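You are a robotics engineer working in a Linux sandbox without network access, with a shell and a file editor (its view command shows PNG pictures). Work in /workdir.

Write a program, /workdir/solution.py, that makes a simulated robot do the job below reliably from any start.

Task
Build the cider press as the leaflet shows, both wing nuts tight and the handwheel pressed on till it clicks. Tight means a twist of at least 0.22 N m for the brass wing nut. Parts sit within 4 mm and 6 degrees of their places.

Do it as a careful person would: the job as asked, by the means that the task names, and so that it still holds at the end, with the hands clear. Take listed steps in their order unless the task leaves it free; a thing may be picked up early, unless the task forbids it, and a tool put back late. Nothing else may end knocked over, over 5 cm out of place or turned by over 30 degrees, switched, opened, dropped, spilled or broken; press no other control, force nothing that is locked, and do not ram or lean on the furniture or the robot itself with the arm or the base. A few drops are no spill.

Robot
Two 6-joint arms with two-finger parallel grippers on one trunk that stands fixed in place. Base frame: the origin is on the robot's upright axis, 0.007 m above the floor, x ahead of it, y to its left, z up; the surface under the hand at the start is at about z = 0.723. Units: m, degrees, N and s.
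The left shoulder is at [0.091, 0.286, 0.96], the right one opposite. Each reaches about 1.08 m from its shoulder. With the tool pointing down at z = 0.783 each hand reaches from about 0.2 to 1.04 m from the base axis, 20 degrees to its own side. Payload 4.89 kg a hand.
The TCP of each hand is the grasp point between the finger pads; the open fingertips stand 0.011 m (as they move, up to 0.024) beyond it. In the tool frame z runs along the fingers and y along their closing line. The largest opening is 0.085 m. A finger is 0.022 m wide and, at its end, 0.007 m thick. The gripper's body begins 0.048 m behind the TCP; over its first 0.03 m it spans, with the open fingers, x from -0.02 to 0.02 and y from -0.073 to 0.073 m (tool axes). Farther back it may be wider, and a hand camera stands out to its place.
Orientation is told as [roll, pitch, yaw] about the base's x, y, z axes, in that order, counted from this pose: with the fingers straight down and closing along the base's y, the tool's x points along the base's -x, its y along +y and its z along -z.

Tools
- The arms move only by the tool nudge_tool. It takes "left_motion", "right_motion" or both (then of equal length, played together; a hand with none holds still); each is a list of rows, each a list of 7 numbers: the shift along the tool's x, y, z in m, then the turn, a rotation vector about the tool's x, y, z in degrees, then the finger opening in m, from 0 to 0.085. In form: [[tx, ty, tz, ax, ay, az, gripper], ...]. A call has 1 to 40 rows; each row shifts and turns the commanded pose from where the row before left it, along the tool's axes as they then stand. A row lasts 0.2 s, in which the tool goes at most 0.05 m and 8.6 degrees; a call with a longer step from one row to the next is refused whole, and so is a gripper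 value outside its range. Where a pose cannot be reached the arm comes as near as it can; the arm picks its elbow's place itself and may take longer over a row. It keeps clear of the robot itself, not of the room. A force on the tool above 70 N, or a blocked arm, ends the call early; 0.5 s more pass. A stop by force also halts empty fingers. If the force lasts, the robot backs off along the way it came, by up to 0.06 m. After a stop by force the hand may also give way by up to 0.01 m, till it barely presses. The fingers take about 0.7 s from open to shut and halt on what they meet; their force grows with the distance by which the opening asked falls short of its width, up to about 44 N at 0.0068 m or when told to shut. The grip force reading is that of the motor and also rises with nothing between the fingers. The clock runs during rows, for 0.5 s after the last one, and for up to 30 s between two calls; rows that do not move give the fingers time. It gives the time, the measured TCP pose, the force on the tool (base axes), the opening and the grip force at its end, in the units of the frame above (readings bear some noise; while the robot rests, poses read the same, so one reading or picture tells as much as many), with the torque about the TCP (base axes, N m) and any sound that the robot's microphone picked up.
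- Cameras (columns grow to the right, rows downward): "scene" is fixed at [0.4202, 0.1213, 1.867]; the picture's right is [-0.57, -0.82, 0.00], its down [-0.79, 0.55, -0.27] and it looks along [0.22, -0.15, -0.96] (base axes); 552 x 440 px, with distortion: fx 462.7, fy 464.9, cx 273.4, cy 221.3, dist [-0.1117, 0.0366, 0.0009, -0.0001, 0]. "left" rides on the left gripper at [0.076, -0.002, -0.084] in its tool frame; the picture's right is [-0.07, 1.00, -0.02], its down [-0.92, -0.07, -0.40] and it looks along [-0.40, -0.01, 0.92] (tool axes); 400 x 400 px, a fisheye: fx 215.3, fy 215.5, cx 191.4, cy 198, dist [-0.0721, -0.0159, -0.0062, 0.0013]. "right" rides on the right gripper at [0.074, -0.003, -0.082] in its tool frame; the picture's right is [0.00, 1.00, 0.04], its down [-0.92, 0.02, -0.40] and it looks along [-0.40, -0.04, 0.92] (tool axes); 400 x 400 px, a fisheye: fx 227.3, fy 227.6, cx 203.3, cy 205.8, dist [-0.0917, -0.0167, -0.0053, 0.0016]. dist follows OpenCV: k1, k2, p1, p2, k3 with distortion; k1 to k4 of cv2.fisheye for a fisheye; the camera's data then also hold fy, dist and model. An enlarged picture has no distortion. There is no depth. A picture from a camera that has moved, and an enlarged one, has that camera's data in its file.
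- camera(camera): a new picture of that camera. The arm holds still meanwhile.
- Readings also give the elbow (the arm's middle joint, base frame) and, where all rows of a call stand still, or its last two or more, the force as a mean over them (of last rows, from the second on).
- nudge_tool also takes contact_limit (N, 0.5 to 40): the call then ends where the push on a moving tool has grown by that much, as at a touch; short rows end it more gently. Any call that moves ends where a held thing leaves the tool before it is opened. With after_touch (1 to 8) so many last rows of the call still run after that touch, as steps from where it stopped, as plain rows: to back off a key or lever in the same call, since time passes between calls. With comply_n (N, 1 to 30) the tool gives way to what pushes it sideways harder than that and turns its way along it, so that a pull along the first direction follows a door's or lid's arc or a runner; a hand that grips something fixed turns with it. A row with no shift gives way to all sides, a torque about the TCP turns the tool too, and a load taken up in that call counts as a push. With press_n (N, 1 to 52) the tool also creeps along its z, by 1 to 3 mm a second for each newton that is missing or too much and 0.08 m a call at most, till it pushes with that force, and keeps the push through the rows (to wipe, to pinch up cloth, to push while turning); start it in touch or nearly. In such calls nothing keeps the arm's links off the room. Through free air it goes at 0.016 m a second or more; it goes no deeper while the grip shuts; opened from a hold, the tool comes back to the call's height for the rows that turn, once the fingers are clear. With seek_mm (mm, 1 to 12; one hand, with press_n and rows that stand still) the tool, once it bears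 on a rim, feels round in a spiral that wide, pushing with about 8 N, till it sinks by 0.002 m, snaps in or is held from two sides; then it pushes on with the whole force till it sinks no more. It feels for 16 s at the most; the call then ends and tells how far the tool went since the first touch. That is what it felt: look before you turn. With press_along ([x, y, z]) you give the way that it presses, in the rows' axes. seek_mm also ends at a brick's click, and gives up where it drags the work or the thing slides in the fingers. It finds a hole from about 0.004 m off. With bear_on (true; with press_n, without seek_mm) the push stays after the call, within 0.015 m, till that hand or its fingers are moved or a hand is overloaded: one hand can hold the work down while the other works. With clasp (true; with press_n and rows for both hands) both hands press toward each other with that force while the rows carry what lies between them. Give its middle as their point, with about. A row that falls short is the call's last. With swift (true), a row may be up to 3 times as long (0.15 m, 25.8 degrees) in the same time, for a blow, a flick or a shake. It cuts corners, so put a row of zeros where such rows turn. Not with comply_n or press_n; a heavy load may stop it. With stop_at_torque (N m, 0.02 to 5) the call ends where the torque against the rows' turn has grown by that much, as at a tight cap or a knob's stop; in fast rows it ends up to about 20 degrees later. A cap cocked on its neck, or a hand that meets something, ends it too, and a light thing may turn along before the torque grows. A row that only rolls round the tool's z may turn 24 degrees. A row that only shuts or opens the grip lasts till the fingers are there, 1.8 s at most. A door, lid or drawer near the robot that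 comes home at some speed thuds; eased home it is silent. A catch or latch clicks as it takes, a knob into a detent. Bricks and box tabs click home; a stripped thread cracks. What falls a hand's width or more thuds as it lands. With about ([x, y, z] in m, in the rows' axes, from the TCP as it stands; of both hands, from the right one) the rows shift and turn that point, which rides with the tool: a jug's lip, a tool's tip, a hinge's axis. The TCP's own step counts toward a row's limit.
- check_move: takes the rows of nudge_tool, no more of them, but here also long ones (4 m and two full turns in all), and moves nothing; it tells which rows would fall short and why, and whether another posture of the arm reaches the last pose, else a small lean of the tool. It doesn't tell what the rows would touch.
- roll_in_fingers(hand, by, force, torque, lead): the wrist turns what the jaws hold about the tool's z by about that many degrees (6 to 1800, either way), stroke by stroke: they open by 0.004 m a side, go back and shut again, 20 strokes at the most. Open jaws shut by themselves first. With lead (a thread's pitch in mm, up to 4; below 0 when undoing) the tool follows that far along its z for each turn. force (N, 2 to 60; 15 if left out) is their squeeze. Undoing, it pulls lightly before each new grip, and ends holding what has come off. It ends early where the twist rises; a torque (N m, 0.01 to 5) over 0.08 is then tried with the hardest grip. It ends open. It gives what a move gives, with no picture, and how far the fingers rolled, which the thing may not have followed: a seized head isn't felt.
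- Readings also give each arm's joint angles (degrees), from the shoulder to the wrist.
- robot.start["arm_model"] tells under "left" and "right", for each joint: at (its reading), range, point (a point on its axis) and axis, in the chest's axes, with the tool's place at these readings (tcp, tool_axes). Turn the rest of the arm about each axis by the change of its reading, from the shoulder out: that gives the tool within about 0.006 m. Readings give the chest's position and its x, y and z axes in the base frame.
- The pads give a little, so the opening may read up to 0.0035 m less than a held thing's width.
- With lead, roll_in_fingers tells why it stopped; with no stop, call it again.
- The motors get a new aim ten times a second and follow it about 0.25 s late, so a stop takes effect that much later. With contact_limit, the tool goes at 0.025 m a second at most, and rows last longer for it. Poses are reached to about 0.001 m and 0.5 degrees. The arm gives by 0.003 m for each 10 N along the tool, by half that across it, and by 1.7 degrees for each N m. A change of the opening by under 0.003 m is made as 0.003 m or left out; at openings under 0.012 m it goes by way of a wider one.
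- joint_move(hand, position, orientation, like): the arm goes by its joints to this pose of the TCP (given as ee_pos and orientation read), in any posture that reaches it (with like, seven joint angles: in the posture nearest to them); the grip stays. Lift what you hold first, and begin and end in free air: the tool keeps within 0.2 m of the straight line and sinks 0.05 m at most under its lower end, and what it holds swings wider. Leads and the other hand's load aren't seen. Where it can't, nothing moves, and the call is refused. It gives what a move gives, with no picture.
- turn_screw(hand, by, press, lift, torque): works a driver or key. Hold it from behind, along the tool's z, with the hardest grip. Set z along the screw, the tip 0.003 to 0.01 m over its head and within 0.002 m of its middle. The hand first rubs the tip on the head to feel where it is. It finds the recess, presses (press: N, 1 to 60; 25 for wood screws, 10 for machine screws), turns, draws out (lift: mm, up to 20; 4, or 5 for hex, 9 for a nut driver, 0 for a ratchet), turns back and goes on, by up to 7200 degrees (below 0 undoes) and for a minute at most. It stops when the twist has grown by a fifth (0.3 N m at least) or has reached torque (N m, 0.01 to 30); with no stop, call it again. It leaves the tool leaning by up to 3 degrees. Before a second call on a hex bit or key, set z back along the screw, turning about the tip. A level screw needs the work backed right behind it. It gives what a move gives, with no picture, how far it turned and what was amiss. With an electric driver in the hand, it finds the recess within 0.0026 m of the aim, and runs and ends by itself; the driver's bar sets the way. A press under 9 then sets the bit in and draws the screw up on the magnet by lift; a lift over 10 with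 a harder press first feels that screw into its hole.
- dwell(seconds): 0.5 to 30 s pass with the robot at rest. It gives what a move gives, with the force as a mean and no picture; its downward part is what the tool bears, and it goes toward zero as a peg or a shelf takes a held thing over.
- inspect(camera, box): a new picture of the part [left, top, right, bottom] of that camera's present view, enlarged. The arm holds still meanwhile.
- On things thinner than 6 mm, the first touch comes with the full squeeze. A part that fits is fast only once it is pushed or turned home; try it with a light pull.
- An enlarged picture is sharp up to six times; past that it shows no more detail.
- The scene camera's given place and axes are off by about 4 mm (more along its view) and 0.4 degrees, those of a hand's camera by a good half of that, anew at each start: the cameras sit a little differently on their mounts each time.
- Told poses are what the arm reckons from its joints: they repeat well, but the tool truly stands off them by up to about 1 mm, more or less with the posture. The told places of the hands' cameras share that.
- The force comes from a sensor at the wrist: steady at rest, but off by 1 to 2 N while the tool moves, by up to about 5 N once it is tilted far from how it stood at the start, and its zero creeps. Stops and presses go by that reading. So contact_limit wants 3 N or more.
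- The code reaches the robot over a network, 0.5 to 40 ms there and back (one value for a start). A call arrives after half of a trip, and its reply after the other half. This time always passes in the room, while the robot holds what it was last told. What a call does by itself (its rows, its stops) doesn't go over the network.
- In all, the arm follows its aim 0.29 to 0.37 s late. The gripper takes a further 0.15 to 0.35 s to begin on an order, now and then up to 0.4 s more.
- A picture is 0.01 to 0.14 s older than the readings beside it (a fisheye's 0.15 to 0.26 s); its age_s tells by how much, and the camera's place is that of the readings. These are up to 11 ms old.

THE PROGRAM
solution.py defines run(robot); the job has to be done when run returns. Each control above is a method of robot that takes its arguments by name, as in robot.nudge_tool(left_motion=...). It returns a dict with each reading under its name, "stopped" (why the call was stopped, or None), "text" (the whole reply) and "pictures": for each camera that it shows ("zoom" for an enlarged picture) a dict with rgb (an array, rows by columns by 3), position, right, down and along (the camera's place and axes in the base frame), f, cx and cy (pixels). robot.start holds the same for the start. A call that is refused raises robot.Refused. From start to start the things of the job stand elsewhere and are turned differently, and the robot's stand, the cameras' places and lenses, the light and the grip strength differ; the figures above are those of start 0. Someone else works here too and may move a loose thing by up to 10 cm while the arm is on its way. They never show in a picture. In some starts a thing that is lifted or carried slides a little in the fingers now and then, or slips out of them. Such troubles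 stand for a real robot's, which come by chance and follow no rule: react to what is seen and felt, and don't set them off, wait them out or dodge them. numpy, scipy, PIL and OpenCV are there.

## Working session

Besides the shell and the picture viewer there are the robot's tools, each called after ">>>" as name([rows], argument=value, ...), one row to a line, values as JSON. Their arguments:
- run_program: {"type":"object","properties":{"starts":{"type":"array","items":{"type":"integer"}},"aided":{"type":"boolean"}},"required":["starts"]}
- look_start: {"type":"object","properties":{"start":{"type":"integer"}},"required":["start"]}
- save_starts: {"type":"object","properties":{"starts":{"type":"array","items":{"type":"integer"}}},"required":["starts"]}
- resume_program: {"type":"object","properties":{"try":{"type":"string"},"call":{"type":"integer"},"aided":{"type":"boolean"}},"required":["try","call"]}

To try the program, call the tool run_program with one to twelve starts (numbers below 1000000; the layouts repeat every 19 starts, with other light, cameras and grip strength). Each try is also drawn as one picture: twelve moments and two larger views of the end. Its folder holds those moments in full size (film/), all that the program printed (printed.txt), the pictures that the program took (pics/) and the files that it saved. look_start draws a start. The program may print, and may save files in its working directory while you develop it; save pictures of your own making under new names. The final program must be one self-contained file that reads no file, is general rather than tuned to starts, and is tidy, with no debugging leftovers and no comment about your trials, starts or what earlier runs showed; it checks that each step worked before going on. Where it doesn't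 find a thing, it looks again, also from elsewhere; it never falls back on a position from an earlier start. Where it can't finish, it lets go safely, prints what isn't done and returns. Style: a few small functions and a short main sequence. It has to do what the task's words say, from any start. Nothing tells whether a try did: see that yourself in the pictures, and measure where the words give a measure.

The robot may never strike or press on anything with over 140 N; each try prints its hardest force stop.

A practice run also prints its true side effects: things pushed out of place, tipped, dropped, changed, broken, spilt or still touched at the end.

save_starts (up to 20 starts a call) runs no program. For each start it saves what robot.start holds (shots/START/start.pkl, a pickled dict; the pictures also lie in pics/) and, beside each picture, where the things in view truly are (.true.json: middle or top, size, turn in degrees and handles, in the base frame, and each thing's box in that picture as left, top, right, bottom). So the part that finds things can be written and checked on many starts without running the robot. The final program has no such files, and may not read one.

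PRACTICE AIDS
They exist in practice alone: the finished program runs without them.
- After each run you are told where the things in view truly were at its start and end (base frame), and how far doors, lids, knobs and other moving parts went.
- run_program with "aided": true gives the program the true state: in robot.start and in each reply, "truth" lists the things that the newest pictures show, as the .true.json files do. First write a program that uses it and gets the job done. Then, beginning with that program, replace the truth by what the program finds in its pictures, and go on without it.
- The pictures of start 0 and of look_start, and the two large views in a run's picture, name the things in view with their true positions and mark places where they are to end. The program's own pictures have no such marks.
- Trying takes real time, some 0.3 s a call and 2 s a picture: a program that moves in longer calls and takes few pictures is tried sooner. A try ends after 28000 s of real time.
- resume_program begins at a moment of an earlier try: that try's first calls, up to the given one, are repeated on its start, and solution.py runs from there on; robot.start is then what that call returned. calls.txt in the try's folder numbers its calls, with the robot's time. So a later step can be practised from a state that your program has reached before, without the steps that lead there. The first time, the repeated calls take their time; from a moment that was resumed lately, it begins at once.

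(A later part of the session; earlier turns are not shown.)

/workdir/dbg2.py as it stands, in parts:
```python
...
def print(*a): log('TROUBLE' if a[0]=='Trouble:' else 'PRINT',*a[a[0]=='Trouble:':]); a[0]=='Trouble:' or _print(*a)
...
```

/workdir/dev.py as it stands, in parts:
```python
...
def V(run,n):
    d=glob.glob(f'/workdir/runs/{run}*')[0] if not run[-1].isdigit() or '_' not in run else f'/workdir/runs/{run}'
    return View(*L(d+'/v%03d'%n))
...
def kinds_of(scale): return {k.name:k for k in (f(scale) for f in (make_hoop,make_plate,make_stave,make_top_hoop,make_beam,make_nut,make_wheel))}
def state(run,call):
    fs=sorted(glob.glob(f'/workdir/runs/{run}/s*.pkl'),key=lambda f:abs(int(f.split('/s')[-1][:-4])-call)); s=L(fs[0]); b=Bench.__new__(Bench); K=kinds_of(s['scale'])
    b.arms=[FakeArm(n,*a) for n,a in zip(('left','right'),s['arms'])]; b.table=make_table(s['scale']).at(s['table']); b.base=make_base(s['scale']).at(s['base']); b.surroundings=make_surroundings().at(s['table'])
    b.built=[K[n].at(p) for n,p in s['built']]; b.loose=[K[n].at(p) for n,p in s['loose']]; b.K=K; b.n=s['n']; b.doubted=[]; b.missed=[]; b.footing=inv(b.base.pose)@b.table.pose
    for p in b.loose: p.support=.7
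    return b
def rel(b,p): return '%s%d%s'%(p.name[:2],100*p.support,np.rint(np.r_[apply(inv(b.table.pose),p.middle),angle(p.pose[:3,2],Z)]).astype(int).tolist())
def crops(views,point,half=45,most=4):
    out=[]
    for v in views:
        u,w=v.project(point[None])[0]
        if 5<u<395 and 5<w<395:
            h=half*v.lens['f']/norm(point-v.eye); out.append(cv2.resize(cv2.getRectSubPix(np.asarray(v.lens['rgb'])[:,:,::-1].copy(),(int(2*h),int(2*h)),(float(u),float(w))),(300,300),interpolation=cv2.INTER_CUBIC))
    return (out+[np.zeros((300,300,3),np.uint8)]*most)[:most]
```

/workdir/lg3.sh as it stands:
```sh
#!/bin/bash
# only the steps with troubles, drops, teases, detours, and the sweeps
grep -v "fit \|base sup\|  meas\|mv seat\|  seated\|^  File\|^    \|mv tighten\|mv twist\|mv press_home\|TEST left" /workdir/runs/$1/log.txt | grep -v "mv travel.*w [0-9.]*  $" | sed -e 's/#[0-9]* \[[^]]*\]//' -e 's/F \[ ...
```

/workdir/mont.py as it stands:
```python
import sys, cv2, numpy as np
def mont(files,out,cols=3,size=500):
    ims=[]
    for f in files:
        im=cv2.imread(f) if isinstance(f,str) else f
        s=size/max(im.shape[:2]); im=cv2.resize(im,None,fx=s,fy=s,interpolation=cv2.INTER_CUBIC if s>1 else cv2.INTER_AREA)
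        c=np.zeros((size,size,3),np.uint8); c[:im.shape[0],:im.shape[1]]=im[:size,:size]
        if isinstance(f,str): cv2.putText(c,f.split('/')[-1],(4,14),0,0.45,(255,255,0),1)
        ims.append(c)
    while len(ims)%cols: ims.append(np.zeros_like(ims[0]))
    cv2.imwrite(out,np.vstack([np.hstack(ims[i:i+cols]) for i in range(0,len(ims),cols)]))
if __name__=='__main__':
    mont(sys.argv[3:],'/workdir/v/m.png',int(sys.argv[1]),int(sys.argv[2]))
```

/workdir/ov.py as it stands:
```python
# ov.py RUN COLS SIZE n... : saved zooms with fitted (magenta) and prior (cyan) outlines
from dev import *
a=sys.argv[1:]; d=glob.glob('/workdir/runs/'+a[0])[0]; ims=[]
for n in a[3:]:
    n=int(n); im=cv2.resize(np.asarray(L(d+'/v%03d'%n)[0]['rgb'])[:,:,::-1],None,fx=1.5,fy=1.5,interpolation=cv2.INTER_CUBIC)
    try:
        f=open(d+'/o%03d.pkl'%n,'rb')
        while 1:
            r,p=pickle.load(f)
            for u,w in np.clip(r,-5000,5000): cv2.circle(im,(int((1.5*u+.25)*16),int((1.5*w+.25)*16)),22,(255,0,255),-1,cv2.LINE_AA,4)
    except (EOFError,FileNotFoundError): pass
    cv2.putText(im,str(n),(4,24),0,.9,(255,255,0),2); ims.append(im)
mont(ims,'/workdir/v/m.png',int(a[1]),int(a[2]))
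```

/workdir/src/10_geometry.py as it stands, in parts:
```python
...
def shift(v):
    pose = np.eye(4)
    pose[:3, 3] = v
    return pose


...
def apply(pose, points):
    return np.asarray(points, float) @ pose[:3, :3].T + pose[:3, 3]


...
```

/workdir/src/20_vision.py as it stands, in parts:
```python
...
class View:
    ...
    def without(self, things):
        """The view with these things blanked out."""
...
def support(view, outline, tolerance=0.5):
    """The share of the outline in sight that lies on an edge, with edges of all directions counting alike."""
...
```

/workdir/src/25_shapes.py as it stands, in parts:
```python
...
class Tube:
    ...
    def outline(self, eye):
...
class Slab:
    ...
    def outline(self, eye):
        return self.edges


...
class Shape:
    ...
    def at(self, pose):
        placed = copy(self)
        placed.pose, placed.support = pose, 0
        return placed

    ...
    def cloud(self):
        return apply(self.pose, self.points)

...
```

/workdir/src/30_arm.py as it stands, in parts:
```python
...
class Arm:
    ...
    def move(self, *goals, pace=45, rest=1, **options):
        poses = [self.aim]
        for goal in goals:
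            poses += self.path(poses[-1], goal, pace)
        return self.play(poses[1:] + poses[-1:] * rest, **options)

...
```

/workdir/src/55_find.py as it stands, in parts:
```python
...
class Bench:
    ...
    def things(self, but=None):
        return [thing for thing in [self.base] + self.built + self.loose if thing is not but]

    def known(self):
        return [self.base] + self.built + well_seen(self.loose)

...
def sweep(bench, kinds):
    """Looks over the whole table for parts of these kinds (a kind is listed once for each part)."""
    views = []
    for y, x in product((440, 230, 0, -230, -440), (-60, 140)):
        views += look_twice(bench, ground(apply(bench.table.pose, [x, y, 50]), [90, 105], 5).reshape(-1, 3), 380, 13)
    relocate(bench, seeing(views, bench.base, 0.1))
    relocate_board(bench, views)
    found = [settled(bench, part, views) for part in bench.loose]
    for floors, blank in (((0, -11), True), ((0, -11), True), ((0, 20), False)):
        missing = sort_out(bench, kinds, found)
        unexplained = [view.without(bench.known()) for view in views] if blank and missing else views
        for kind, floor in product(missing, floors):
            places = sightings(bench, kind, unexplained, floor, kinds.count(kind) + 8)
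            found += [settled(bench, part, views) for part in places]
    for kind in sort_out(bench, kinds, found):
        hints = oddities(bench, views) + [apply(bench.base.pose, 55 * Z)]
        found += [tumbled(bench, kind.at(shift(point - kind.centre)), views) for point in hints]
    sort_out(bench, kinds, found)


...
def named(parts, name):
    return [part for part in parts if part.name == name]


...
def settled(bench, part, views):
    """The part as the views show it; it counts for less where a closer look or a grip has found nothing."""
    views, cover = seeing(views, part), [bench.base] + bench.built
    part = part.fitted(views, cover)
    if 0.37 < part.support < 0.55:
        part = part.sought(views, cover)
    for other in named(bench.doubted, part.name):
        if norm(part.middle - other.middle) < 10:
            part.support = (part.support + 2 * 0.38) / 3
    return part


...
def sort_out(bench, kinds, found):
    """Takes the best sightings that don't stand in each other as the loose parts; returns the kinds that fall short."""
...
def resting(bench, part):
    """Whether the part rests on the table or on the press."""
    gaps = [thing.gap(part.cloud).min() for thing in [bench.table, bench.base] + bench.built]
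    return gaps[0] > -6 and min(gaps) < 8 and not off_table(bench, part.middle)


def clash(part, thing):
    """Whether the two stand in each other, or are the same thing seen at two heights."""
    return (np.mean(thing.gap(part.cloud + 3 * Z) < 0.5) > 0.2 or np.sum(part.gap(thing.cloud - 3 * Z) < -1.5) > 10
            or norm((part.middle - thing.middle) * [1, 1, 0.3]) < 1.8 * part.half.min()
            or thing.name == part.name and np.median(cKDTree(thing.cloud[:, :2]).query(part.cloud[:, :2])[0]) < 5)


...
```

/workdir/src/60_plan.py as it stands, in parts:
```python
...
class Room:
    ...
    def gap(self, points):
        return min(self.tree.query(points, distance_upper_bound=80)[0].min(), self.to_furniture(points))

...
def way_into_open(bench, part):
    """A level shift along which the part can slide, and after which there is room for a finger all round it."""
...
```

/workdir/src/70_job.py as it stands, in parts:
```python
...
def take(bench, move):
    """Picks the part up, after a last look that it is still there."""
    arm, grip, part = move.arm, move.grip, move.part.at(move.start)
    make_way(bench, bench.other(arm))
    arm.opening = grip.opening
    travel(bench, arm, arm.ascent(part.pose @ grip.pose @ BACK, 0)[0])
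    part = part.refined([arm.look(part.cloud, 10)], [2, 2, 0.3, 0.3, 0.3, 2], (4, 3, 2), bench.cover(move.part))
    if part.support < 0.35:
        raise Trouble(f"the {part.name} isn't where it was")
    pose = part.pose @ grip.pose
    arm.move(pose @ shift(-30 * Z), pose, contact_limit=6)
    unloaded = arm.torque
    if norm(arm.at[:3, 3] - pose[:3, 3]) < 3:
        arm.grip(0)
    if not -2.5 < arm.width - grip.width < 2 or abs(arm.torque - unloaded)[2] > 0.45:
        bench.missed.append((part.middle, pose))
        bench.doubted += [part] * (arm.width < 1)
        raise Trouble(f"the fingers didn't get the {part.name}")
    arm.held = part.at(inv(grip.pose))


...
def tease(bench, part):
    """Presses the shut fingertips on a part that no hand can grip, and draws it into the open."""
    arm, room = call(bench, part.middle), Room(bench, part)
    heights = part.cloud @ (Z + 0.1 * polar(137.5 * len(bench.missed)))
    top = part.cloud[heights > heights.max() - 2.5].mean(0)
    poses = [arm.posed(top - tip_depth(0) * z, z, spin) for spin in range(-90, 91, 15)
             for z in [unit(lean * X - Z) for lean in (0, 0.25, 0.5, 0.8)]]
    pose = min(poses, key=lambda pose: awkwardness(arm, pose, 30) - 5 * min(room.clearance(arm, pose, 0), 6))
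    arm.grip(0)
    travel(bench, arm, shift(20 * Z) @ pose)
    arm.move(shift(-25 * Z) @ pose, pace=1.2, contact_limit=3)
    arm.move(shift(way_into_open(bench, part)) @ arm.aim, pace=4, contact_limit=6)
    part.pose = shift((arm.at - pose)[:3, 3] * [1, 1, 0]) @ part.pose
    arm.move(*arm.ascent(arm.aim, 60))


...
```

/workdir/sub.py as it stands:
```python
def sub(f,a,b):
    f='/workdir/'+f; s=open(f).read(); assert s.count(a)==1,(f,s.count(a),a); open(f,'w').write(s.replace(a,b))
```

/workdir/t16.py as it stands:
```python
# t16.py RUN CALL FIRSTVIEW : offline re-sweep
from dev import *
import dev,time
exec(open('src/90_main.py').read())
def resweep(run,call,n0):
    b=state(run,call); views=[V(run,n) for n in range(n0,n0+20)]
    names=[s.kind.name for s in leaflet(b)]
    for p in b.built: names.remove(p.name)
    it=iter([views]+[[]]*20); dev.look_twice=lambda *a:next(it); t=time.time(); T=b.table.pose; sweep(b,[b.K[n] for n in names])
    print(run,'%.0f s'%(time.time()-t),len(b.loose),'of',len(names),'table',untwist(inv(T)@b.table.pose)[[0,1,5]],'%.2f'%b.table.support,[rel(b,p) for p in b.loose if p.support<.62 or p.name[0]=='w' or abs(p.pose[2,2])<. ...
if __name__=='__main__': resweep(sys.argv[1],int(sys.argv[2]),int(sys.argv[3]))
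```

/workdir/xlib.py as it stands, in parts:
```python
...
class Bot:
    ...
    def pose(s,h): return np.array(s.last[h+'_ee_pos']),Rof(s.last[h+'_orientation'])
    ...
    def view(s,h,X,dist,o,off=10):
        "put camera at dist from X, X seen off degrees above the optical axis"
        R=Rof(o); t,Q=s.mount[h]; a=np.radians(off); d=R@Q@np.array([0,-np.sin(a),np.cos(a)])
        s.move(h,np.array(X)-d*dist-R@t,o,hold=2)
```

```bash
cd /workdir && export OMP_NUM_THREADS=1 && cat > t42.py <<'E'
from dev import *
run='032_start123'
b=state(run,124); views=[V(run,n) for n in range(36,56)]
K=b.K['black foot hoop']
p=settled(b,K.at(shift([874,290,b.table.pose[2,3]])),views); print(rel(b,p),resting(b,p),[(q.name,) for q in b.things() if clash(p,q)])
pl=named(b.loose,'drain plate')[0]; print(rel(b,pl), norm((p.middle-pl.middle)*[1,1,.3]), 1.8*p.half.min())
mont(crops(views,p.middle,110,2),'v/m.png',2,400)
E
python t42.py; ./lg3.sh 032_start124 215 | sed 's/wi[0-9]*\[[^]]*\] *//g; s/oak stave call//; s/plan //' | sed -n 2,40p
```

```text
bl62[78, 221, 14, 0] True [('drain plate',)]
dr70[71, 206, 13, 1] 16.298685624076438 30.020147589426745
STEP 9  271| exam 96 sup 0.80 tilt 0| right c7 w10/22 tilt 0/0 from [-65 194 -1 0 0 -91] FINAL| take r dz 0.6 w 9.6 | leave_edge r dz 1.3 w 0.0 the held thing left the tool|TROUBLE the right hand 
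SWEEP 99 10 of 10 |
STEP 11  375| exam 133 sup 0.90 tilt 0| right c7 w10/22 tilt 0/0 from [ -65 -194 -0 0 0 -87] FINAL| take r dz 0.4 w 9.6 |DROP oak stave [ 27 -111 254]| travel r dz -0.6 w 0.0 EST left the tool |
SWEEP 136 8 of 8 |
STEP 13  476| exam 170 sup 0.87 tilt 0| right c8 w10/22 tilt 0/0 from [ -83 -304 -1 0 0 -88] FINAL| take r dz -0.2 w 9.6 |DROP oak stave [ 12 -18 254]| travel r dz -1.3 w 0.0 EST left the tool |
SWEEP 173 6 of 6 oa60[-57, -225, 25, 87] |
STEP 13  533| exam 193 sup 0.54 tilt 90| right c27 w10/22 tilt 45/45 from [ -64 -174 24 69 -70 70] [ -60 375 0 -0 -0 -105]| take r dz 0.0 w 0.0 |TROUBLE MISS|
SWEEP 196 6 of 6 oa55[-65, -273, 10, 93] |
STEP 13  585| exam 216 sup 0.61 tilt 88| right c67 w10/22 tilt 44/45 from [ -65 -322 10 -70 65 67] [-60 375 0 0 0 75]|TROUBLE the oak stave isn't where it was|
SWEEP 219 6 of 6 oa57[-60, -221, 3, 90] |
STEP 13  636| exam 239 sup 0.61 tilt 90| none 1| tease [15 0 0]| tease r dz 34.5 w 0.0 touch | tease r dz 0.1 w 0.0 |
STEP 13  645| exam 241 sup 0.53 tilt 85| none 1| tease [15 0 0]| tease r dz 32.2 w 0.0 touch | tease r dz 0.2 w 0.0 |
STEP 13  654|TROUBLE the oak stave isn't where it was|
SWEEP 245 6 of 6 oa48[-22, 221, 51, 9] |
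STEP 13  704|TROUBLE the oak stave isn't where it was|
SWEEP 269 6 of 6 oa53[-19, -222, 46, 3] |
STEP 13  750| exam 289 sup 0.46 tilt 2| right c8 w10/22 tilt 2/0 from [ -17 -230 -2 1 -2 -92] FINAL|TROUBLE the oak stave isn't where it was|
SWEEP 292 6 of 6 oa53[-18, -224, 51, 6] |
STEP 13  800| exam 312 sup 0.51 tilt 10| right c9 w10/22 tilt 10/0 from [ -8 -238 3 -11 -1 88] FINAL| take r dz -0.2 w 0.0 |TROUBLE MISS|
SWEEP 315 6 of 6 oa62[-65, -229, 13, 91] |
STEP 13  853| exam 335 sup 0.61 tilt 92| right c29 w10/22 tilt 28/60 from [ -64 -175 19 66 71 -75] [-60 375 0 0 0 45]| take r dz 0.1 w 0.0 |TROUBLE MISS|
SWEEP 338 6 of 6 oa55[-66, -232, 9, 88] |
STEP 13  905| exam 358 sup 0.58 tilt 90| right c37 w10/22 tilt 45/45 from [ -71 -185 14 70 -68 68] [ -60 375 0 -0 -0 -105]| take r dz 2.6 w 22.4 touch |TROUBLE MISS|
SWEEP 361 6 of 6 oa52[-75, -227, 19, 93] |
STEP 13  956| exam 381 sup 0.62 tilt 90| right c28 w10/22 tilt 45/45 from [ -71 -175 21 69 -70 70] [ -60 375 0 -0 -0 -105]| tease [60 0 0]| tease r dz 6.8 w 0.0 touch | tease r dz 0.1 w 0.0 |
STEP 13  965| exam 383 sup 0.57 tilt 90| right c28 w10/22 tilt 45/45 from [ -10 -173 21 66 -73 73] [ -60 375 0 -0 -0 -105]| take r dz 0.2 w 0.0 |TROUBLE MISS|
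SWEEP 386 6 of 6 oa54[-65, -270, 12, 94] |
STEP 13  1019| exam 406 sup 0.54 tilt 91| right c31 w10/22 tilt 44/45 from [ -58 -218 17 65 -74 75] [ -60 375 0 -0 -0 -105]|TROUBLE the oak stave isn't where it was|
SWEEP 409 6 of 6 oa67[-66, -237, 24, 89] |
STEP 13  1069| exam 429 sup 0.62 tilt 92| right c24 w10/22 tilt 48/40 from [ -65 -189 26 68 68 -70] [-60 375 0 0 0 75]| take r dz 0.0 w 0.0 |TROUBLE MISS|
SWEEP 432 6 of 6 oa57[-56, -236, 25, 91] |
STEP 13  1121| exam 452 sup 0.50 tilt 90| right c24 w10/22 tilt 50/40 from [ -59 -187 39 70 69 -68] [-60 375 0 0 0 75]|TROUBLE the oak stave isn't where it was|
SWEEP 455 6 of 6 oa60[-9, -273, 14, 85] |
STEP 13  1171| exam 475 sup 0.61 tilt 82| none 1| tease [15 0 0]| tease r dz 15.4 w 0.0 touch | tease r dz 0.4 w 0.0 |
STEP 13  1180| exam 477 sup 0.59 tilt 79| none 1| tease [15 0 0]| tease r dz 15.1 w 0.0 touch | tease r dz -0.2 w 0.0 |
STEP 13  1189| exam 479 sup 0.45 tilt 79| none 1| tease [15 0 0]| tease r dz 24.2 w 0.0 touch | tease r dz -0.3 w 0.0 |
STEP 13  1198|TROUBLE the oak stave isn't where it was|
SWEEP 483 6 of 6 oa53[-13, -274, 18, 87] |
STEP 13  1244| exam 503 sup 0.62 tilt 83| right c31 w10/22 tilt 23/60 from [ -8 -324 7 -61 -68 -76] [ 65 -240 0 -0 -0 -165]| take r dz -0.7 w 4.5 |TROUBLE MISS|
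```

View /workdir/v/m.png

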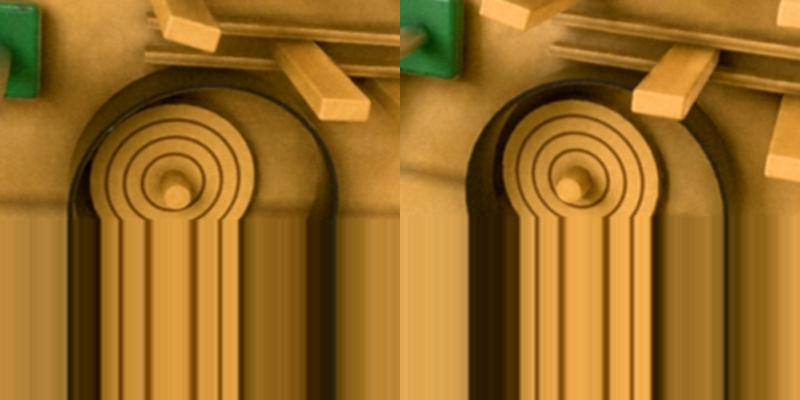

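```bash
cd /workdir && export OMP_NUM_THREADS=1 && ./lg3.sh 032_start124 215 | sed 's/wi[0-9]*\[[^]]*\] *//g; s/oak stave call//; s/plan //' | sed -n 41,46p; echo;  ./lg3.sh 032_start122 190 | sed 's/wi[0-9]*\[[^]]*\] *//g; s/oak stave call//; s/plan //' | grep -v DROP | sed -n 2,14p;  ./lg3.sh 032_start121 190 | sed 's/wi[0-9]*\[[^]]*\] *//g; s/oak stave call//; s/plan //' | grep -v DROP | sed -n 2,6p; cat > t42.py <<'E'
from dev import *
run='032_start124'
b=state(run,533); views=[V(run,n) for n in range(173,193)]
mont(crops(views,apply(b.base.pose,60*Z),110,2)+[np.asarray(V(run,n).lens['rgb'])[:,:,::-1].copy() for n in (193,429)],'v/m.png',4,350)
E
python t42.py
```

```text
SWEEP 506 6 of 6 oa58[-13, -274, 18, 86] |
STEP 13  1297| exam 526 sup 0.62 tilt 85| right c29 w10/22 tilt 30/60 from [ -6 -324 17 -71 -54 -57] [ -60 375 0 -0 -0 -135]| take r dz -0.2 w 0.0 |TROUBLE MISS|
SWEEP 529 6 of 6 oa79[86, -119, 4, 90]|
STEP 13  1350| exam 549 sup 0.85 tilt 90| right c100 w21/33 tilt 1/0 from [ 37 -122 4 -70 67 -67] [ 17 -343 5 -76 58 -58]| take r dz -0.3 w 20.8 | set_down r dz 3.2 w 20.8 touch |
STEP 13  1363| exam 552 sup 0.87 tilt 89| right c41 w21/33 tilt 31/60 from [ 113 -317 4 77 -58 -59] [ -60 -375 0 -0 -0 -135]| take r dz -0.1 w 20.8 | set_down r dz 3.5 w 20.8 touch |
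STEP 14 steel top hoop call 1398| exam 562 sup 0.73 tilt 8| right c11 w17/29 tilt 8/0 from [ -6 -438 -4 8 1 -14] FINAL| take r dz 0.0 w 16.3 |DROP steel top hoop [ 52 -399 213]| travel r dz -0.4 w 0.0 EST left 

STEP 10  300| exam 103 sup 0.89 tilt 0| right c7 w10/22 tilt 0/0 from [ -65 -252 -1 -0 0 90] FINAL| take r dz 0.1 w 9.5 | leave_edge r dz -0.5 w 0.0 the held thing left th
SWEEP 106 9 of 9 oa71[45, -233, 17, 106]|
STEP 11  376| exam 133 sup 0.73 tilt 0| left c9 w10/22 tilt 0/0 from [-66 254 -1 0 -0 90] FINAL| take l dz 0.3 w 9.5 | leave_edge l dz -0.4 w 0.0 the held thing left the t
SWEEP 136 8 of 8 oa66[73, 252, 4, 89] oa74[44, -233, 17, 105] oa61[-66, 311, 49, 1]|
SWEEP 159 8 of 8 oa53[78, 252, 4, 90] oa69[15, 226, 8, 89] oa73[45, -233, 16, 106] |
STEP 11  485| exam 179 sup 0.77 tilt 105| left c25 w21/33 tilt 35/40 from [ 92 -223 3 61 -52 -65] [-60 375 0 0 0 -15]| take l dz 0.4 w 20.6 | set_down l dz 2.5 w 20.6 touc
STEP 12  521| exam 189 sup 0.91 tilt 90| left c45 w21/33 tilt 30/60 from [123 251 4 -68 -69 66] [ -60 375 0 -0 -0 -165]| take l dz 0.3 w 21.3 | set_down l dz 3.8 w 21.3 to
STEP 13  558| exam 199 sup 0.68 tilt 90| none 1| tease [15 0 0]| tease l dz 23.7 w 0.0 touch | tease l dz -0.0 w 0.0 |
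STEP 13  568| exam 201 sup 0.78 tilt 90| none 1| tease [15 0 0]| tease l dz 24.9 w 0.0 touch | tease l dz 0.2 w 0.0 |
STEP 13  577| exam 203 sup 0.81 tilt 90| none 1| tease [15 0 0]| tease l dz 24.9 w 0.0 touch | tease l dz -0.1 w 0.0 |
STEP 13  586| exam 205 sup 0.82 tilt 90| none 1| tease [15 0 0]| tease l dz 25.7 w 0.0 touch | tease l dz 0.3 w 0.0 |
STEP 13  595| exam 207 sup 0.84 tilt 90| none 1| tease [15 0 0]| tease l dz 24.7 w 0.0 touch | tease l dz -0.2 w 0.0 |
STEP 13  605| exam 209 sup 0.81 tilt 90| none 1| tease [15 0 0]| tease l dz 25.1 w 0.0 touch | tease l dz -0.1 w 0.0 |TROUBLE the oak stave isn't in its place|
SWEEP 113 8 of 8 oa63[-126, -102, 1, 78] |
STEP 13  431| exam 147 sup 0.75 tilt 78| left c32 w21/33 tilt 58/45 from [ -81 -122 12 -85 -63 42] [-60 375 0 0 0 165]| take l dz 0.0 w 20.8 | set_down l dz 2.7 w 20.8 tou
SWEEP 153 6 of 6 oa80[-47, 173, 10, 81]|
STEP 13  501| exam 173 sup 0.86 tilt 81| left c29 w21/33 tilt 37/45 from [-71 132 3 -82 15 -33] [ 65 -240 0 -0 -0 -105]| take l dz 0.4 w 20.8 | set_down l dz 3.7 w 20.8 to
SWEEP 190 5 of 5 |
```

View /workdir/v/m.png

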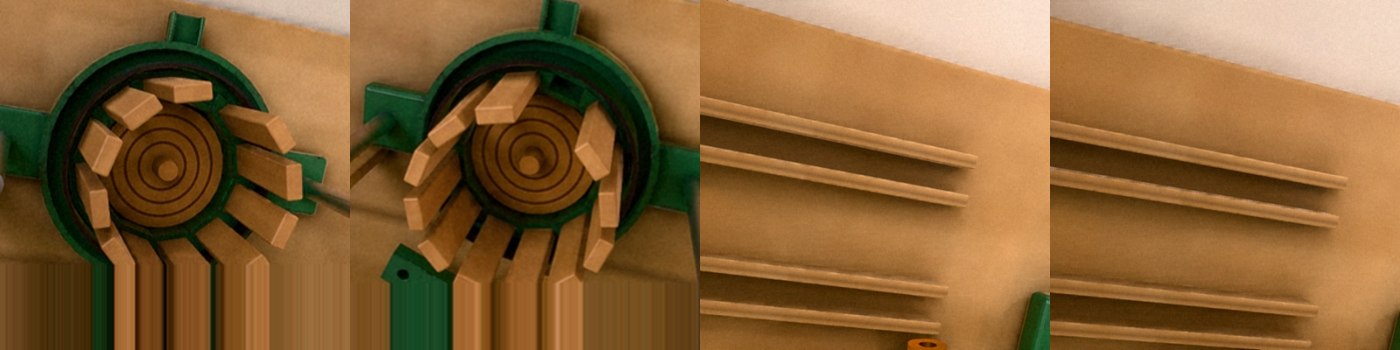

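```bash
cd /workdir && export OMP_NUM_THREADS=1 && awk '/exam 199/{f=1} f' runs/032_start122/log.txt | grep "exam\|SWEEP\|plan [lr]\| tease \[\|TROUBLE" | sed 's/wi[0-9]*\[[^]]*\] *//g' | tr -s ' ' | head -44 | cut -c1-120 | tr '\n' '|' | fold -w 250; echo; awk '/exam 199/{f=1} f' runs/032_start122/log.txt | grep "mv tease" | head -4;  python ov.py 032_start122 4 350 199 200 207 208
```

```text
 exam 199 sup 0.68 [ 6.5 0.8 -4.4] tilt 90| tease [15. 0. 0.]| exam 201 sup 0.78 [-14.9 0.3 -0.2] tilt 90| tease [15. 0. 0.]| exam 203 sup 0.81 [-14.2 -0.6 -0.2] tilt 90| tease [15. 0. 0.]| exam 205 sup 0.82 [-14.6 -0.4 0.1] tilt 90| tease [15. 0. 0.
]| exam 207 sup 0.84 [-13.1 0.2 -0.1] tilt 90| tease [15. 0. 0.]| exam 209 sup 0.81 [-14. 0.2 0.3] tilt 90| tease [15. 0. 0.]|TROUBLE the oak stave isn't in its place|SWEEP 211 6 of 6 sc61[157, -26, 43, 0] oa76[25, 226, 3, 90]| exam 231 sup 0.86 [-0.
2 0.6 0.8] tilt 90| tease [15. 0. 0.]| exam 233 sup 0.79 [-12.6 -0.4 -0.2] tilt 90| tease [15. 0. 0.]| exam 235 sup 0.80 [-15.2 -0.2 0. ] tilt 90| plan left c118 w21/33 tilt 10/0 spin 94/20 from [ 26. 176. 4. -10. 122. 122.] [178. 257. 5. 62. -80. -8
0.]| tease [15. 0. 0.]| exam 237 sup 0.79 [-11.8 0.5 0. ] tilt 90| tease [14. 5. 0.]| exam 239 sup 0.72 [-12.7 -3.9 -0.8] tilt 88| plan left c108 w21/28 tilt 10/0 spin 89/27 from [ 30. 278. 1. 10. 119. -125.] [-108. 388. 5. -62. 80. -80.]|TROUBLE the
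 fingers didn't get the oak stave|SWEEP 242 6 of 6 oa78[30, 226, 3, 90]| exam 262 sup 0.90 [ 1.3 0.7 -6.9] tilt 85| tease [11. 10. 0.]| exam 264 sup 0.64 [-12. -9.3 2.5] tilt 88| tease [11. 10. 0.]| exam 266 sup 0.68 [-10.4 -7.4 2.4] tilt 90| tease [
11. 10. 0.]| exam 268 sup 0.57 [-10.2 -6.3 -2.5] tilt 87| tease [11. 10. 0.]| exam 270 sup 0.56 [-10.8 -9.5 0. ] tilt 87| tease [10. 11. 0.]| exam 272 sup 0.59 [ -9.7 -10.4 -0.6] tilt 87| tease [10. 11. 0.]|TROUBLE the oak stave isn't in its place|SW
EEP 274 6 of 6 oa77[32, 228, 4, 90]| exam 294 sup 0.82 [0.3 0.6 0.6] tilt 90| plan left c24 w21/28 tilt 4/0 spin 89/28 from [ 32. 279. 4. 90. -3. 3.] [-108. 388. 5. 76. 58. 58.]|TROUBLE the fingers didn't get the oak stave|
  mv tease l #566 [834.4 352.1 781.4] dz 23.7 F [-1.2  0.6  1.2] Tz 0.02 w 0.0 touch 
  mv tease l #567 [849.2 352.  781.4] dz -0.0 F [-1.7  0.5  0.1] Tz 0.0 w 0.0  
  mv tease l #575 [834.9 269.8 781.3] dz 24.9 F [-1.2  0.1  1.7] Tz 0.01 w 0.0 touch 
  mv tease l #576 [849.9 269.6 781.5] dz 0.2 F [-1.2  0.5  0.4] Tz 0.0 w 0.0  
```

View /workdir/v/m.png

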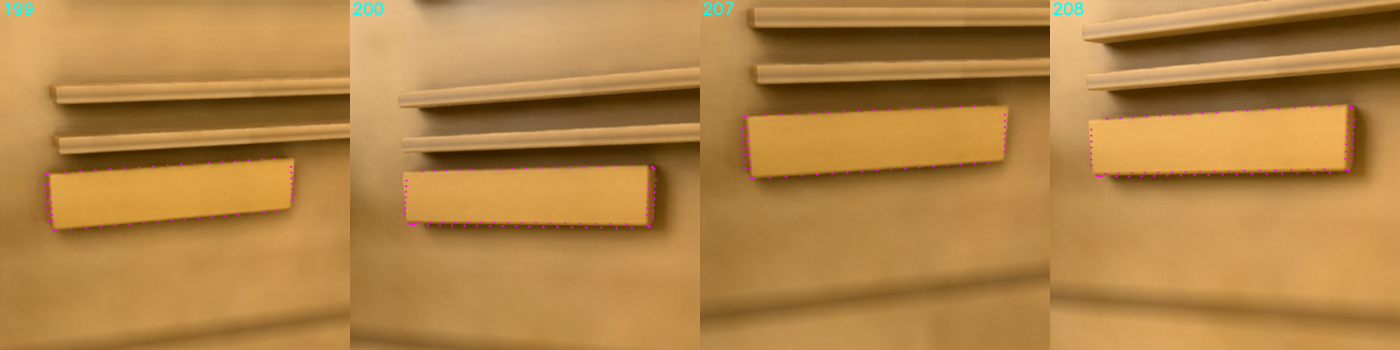

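```bash
cd /workdir && export OMP_NUM_THREADS=1 && python - <<'E'
from sub import sub
sub('src/55_find.py','''    return (np.mean(thing.gap(part.cloud + 3 * Z) < 0.5) > 0.2 or np.sum(part.gap(thing.cloud - 3 * Z) < -1.5) > 10
            or norm((part.middle - thing.middle) * [1, 1, 0.3]) < 1.8 * part.half.min()
            or thing.name == part.name and np.median(cKDTree(thing.cloud[:, :2]).query(part.cloud[:, :2])[0]) < 5)
''','''    if np.mean(thing.gap(part.cloud + 3 * Z) < 0.5) > 0.2 or np.sum(part.gap(thing.cloud - 3 * Z) < -1.5) > 10:
        return True
    if abs(norm(part.half) / norm(thing.half) - 1) > 0.15:
        return False
    return (norm((part.middle - thing.middle) * [1, 1, 0.3]) < 1.8 * part.half.min()
            or np.median(cKDTree(thing.cloud[:, :2]).query(part.cloud[:, :2])[0]) < 5)
''')
sub('src/55_find.py','''    for floors, blank in (((0, -11), True), ((0, -11), True), ((0, 20), False)):
        missing = sort_out(bench, kinds, found)
        unexplained = [view.without(bench.known()) for view in views] if blank and missing else views
''','''    for attempt, floors in enumerate(((0, -11), (0, -11), (0, 20))):
        missing = sort_out(bench, kinds, found)
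        blanked = (bench.known(), bench.known() + [bench.table], [bench.table])[attempt]
        unexplained = [view.without(blanked) for view in views]
''')
sub('src/55_find.py','''    for other in named(bench.doubted, part.name):
''','''    if part.name == "oak stave" and abs(part.pose[2, 2]) < 0.5 and part.support > 0.38:
        off_rails = np.mean([support(view.without([bench.table]), part.outline(view, cover)) for view in views])
        part.support = min(part.support, max(off_rails + 0.15, part.support - 0.25))
    for other in named(bench.doubted, part.name):
''')
sub('src/55_find.py','''"""The part as the views show it; it counts for less where a closer look or a grip has found nothing."""''','''"""The part as the views show it; it counts for less if its edges are the rails' or nothing was found there."""''')
sub('src/70_job.py','''    if part.support < 0.35:
''','''    if part.support < 0.35:
        bench.doubted.append(part)
''')
sub('src/70_job.py','''    arm.move(shift(way_into_open(bench, part)) @ arm.aim, pace=4, contact_limit=6)
''','''    arm.move(*[arm.aim] * 4, shift(way_into_open(bench, part)) @ arm.aim, pace=3, press_n=4, comply_n=7)
''')
E
python - <<'E'
from dev import *
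print({k:round(norm(p.half)) for k,p in kinds_of(1).items()})
E
(python t16.py 032_start124 490 173; python t16.py 032_start124 1030 409; python t16.py 032_start122 440 159; python t16.py 031_start118 695 253 ) & (python t16.py 032_start123 80 36; python t16.py 029_start116 330 129; python t16.py 031_start120 670 259); wait
```

```text
{'black foot hoop': 101, 'drain plate': 64, 'oak stave': 51, 'steel top hoop': 93, 'screw beam': 138, 'wing nut': 24, 'handwheel': 41}
032_start123 18 s 19 of 19 table [ 0.01 -0.    0.02] 0.44 ['wi60[-127, 334, -1, 1]', 'oa57[-67, -319, 50, 0]', 'wi68[-114, -315, 7, 92]']
032_start124 100 s 5 of 6 table [ 0.12 -0.23 -0.02] 0.45 ['wi74[-54, 444, -3, 89]', 'wi66[19, -177, 7, 91]']
029_start116 157 s 11 of 11 table [12.74 -3.45  1.75] 0.37 ['oa79[16, -228, 20, 102]', 'oa74[92, 115, 10, 90]', 'ha69[-122, -367, 5, 42]', 'wi68[-110, 426, -4, 91]', 'oa65[-34, -334, 4, 90]', 'oa46[-51, -186, 46, 1]', 'wi55[-146, -270, -4, 92]']
032_start124 93 s 6 of 6 table [-0.04 -0.15  0.  ] 0.47 ['wi74[-53, 443, -4, 89]', 'wi67[19, -177, 8, 91]', 'oa50[-67, -223, 55, 3]']
032_start122 38 s 8 of 8 table [-0.    0.18 -0.  ] 0.44 ['wi73[-93, 445, -4, 87]', 'oa73[45, -233, 16, 106]', 'wi69[-62, -399, 7, 89]', 'oa69[15, 226, 8, 89]', 'oa53[78, 252, 4, 90]']
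031_start120 60 s 7 of 7 table [-0.16  0.45  0.  ] 0.37 ['oa75[-21, 4, 38, 87]', 'oa59[-9, -45, 51, 6]', 'wi73[179, -204, 6, 94]', 'wi66[-42, 438, -5, 90]']
031_start118 11 s 6 of 6 table [ 0.05 -0.04 -0.01] 0.49 ['oa81[5, -15, 42, 98]', 'wi72[-9, 391, 8, 90]', 'wi65[63, -177, 7, 92]']
```

```bash
cd /workdir && ls && wc -l src/*
```

```text
__pycache__
bak
bd.sh
build.sh
cal0.pkl
cal7.pkl
cal7.py
dbg.py
dbg2.py
dev.py
e1.py
e10.py
e11.py
e12.py
e13.py
e14.py
e15.py
e2.py
e3.py
e4.py
e5.py
e6.py
e7.py
e8.py
e9.py
ec.py
last.py
lg.sh
lg2.sh
lg3.sh
meas.py
mk.sh
mont.py
ov.py
pics
runs
shots
solution.py
src
start0
sub.py
t1.py
t10.py
t11.py
t12.py
t13.py
t14.py
t15.py
t16.py
t17.py
t18.py
t19.py
t2.py
t20.py
t21.py
t22.py
t23.py
t24.py
t25.py
t26.py
t27.py
t28.py
t29.py
t3.py
t30.py
t31.py
t32.py
t33.py
t34.py
t35.py
t36.py
t37.py
t38.py
t39.py
t4.py
t40.py
t41.py
t42.py
t43.py
t44.py
t5.py
t6.py
t7.py
t8.py
t9.py
tail_only.py
truth.pkl
v
xfit.py
xlib.py
   98 src/10_geometry.py
  190 src/20_vision.py
  139 src/25_shapes.py
  168 src/30_arm.py
  113 src/40_press.py
  121 src/50_parts.py
  228 src/55_find.py
  217 src/60_plan.py
  232 src/70_job.py
   74 src/90_main.py
 1580 total
```

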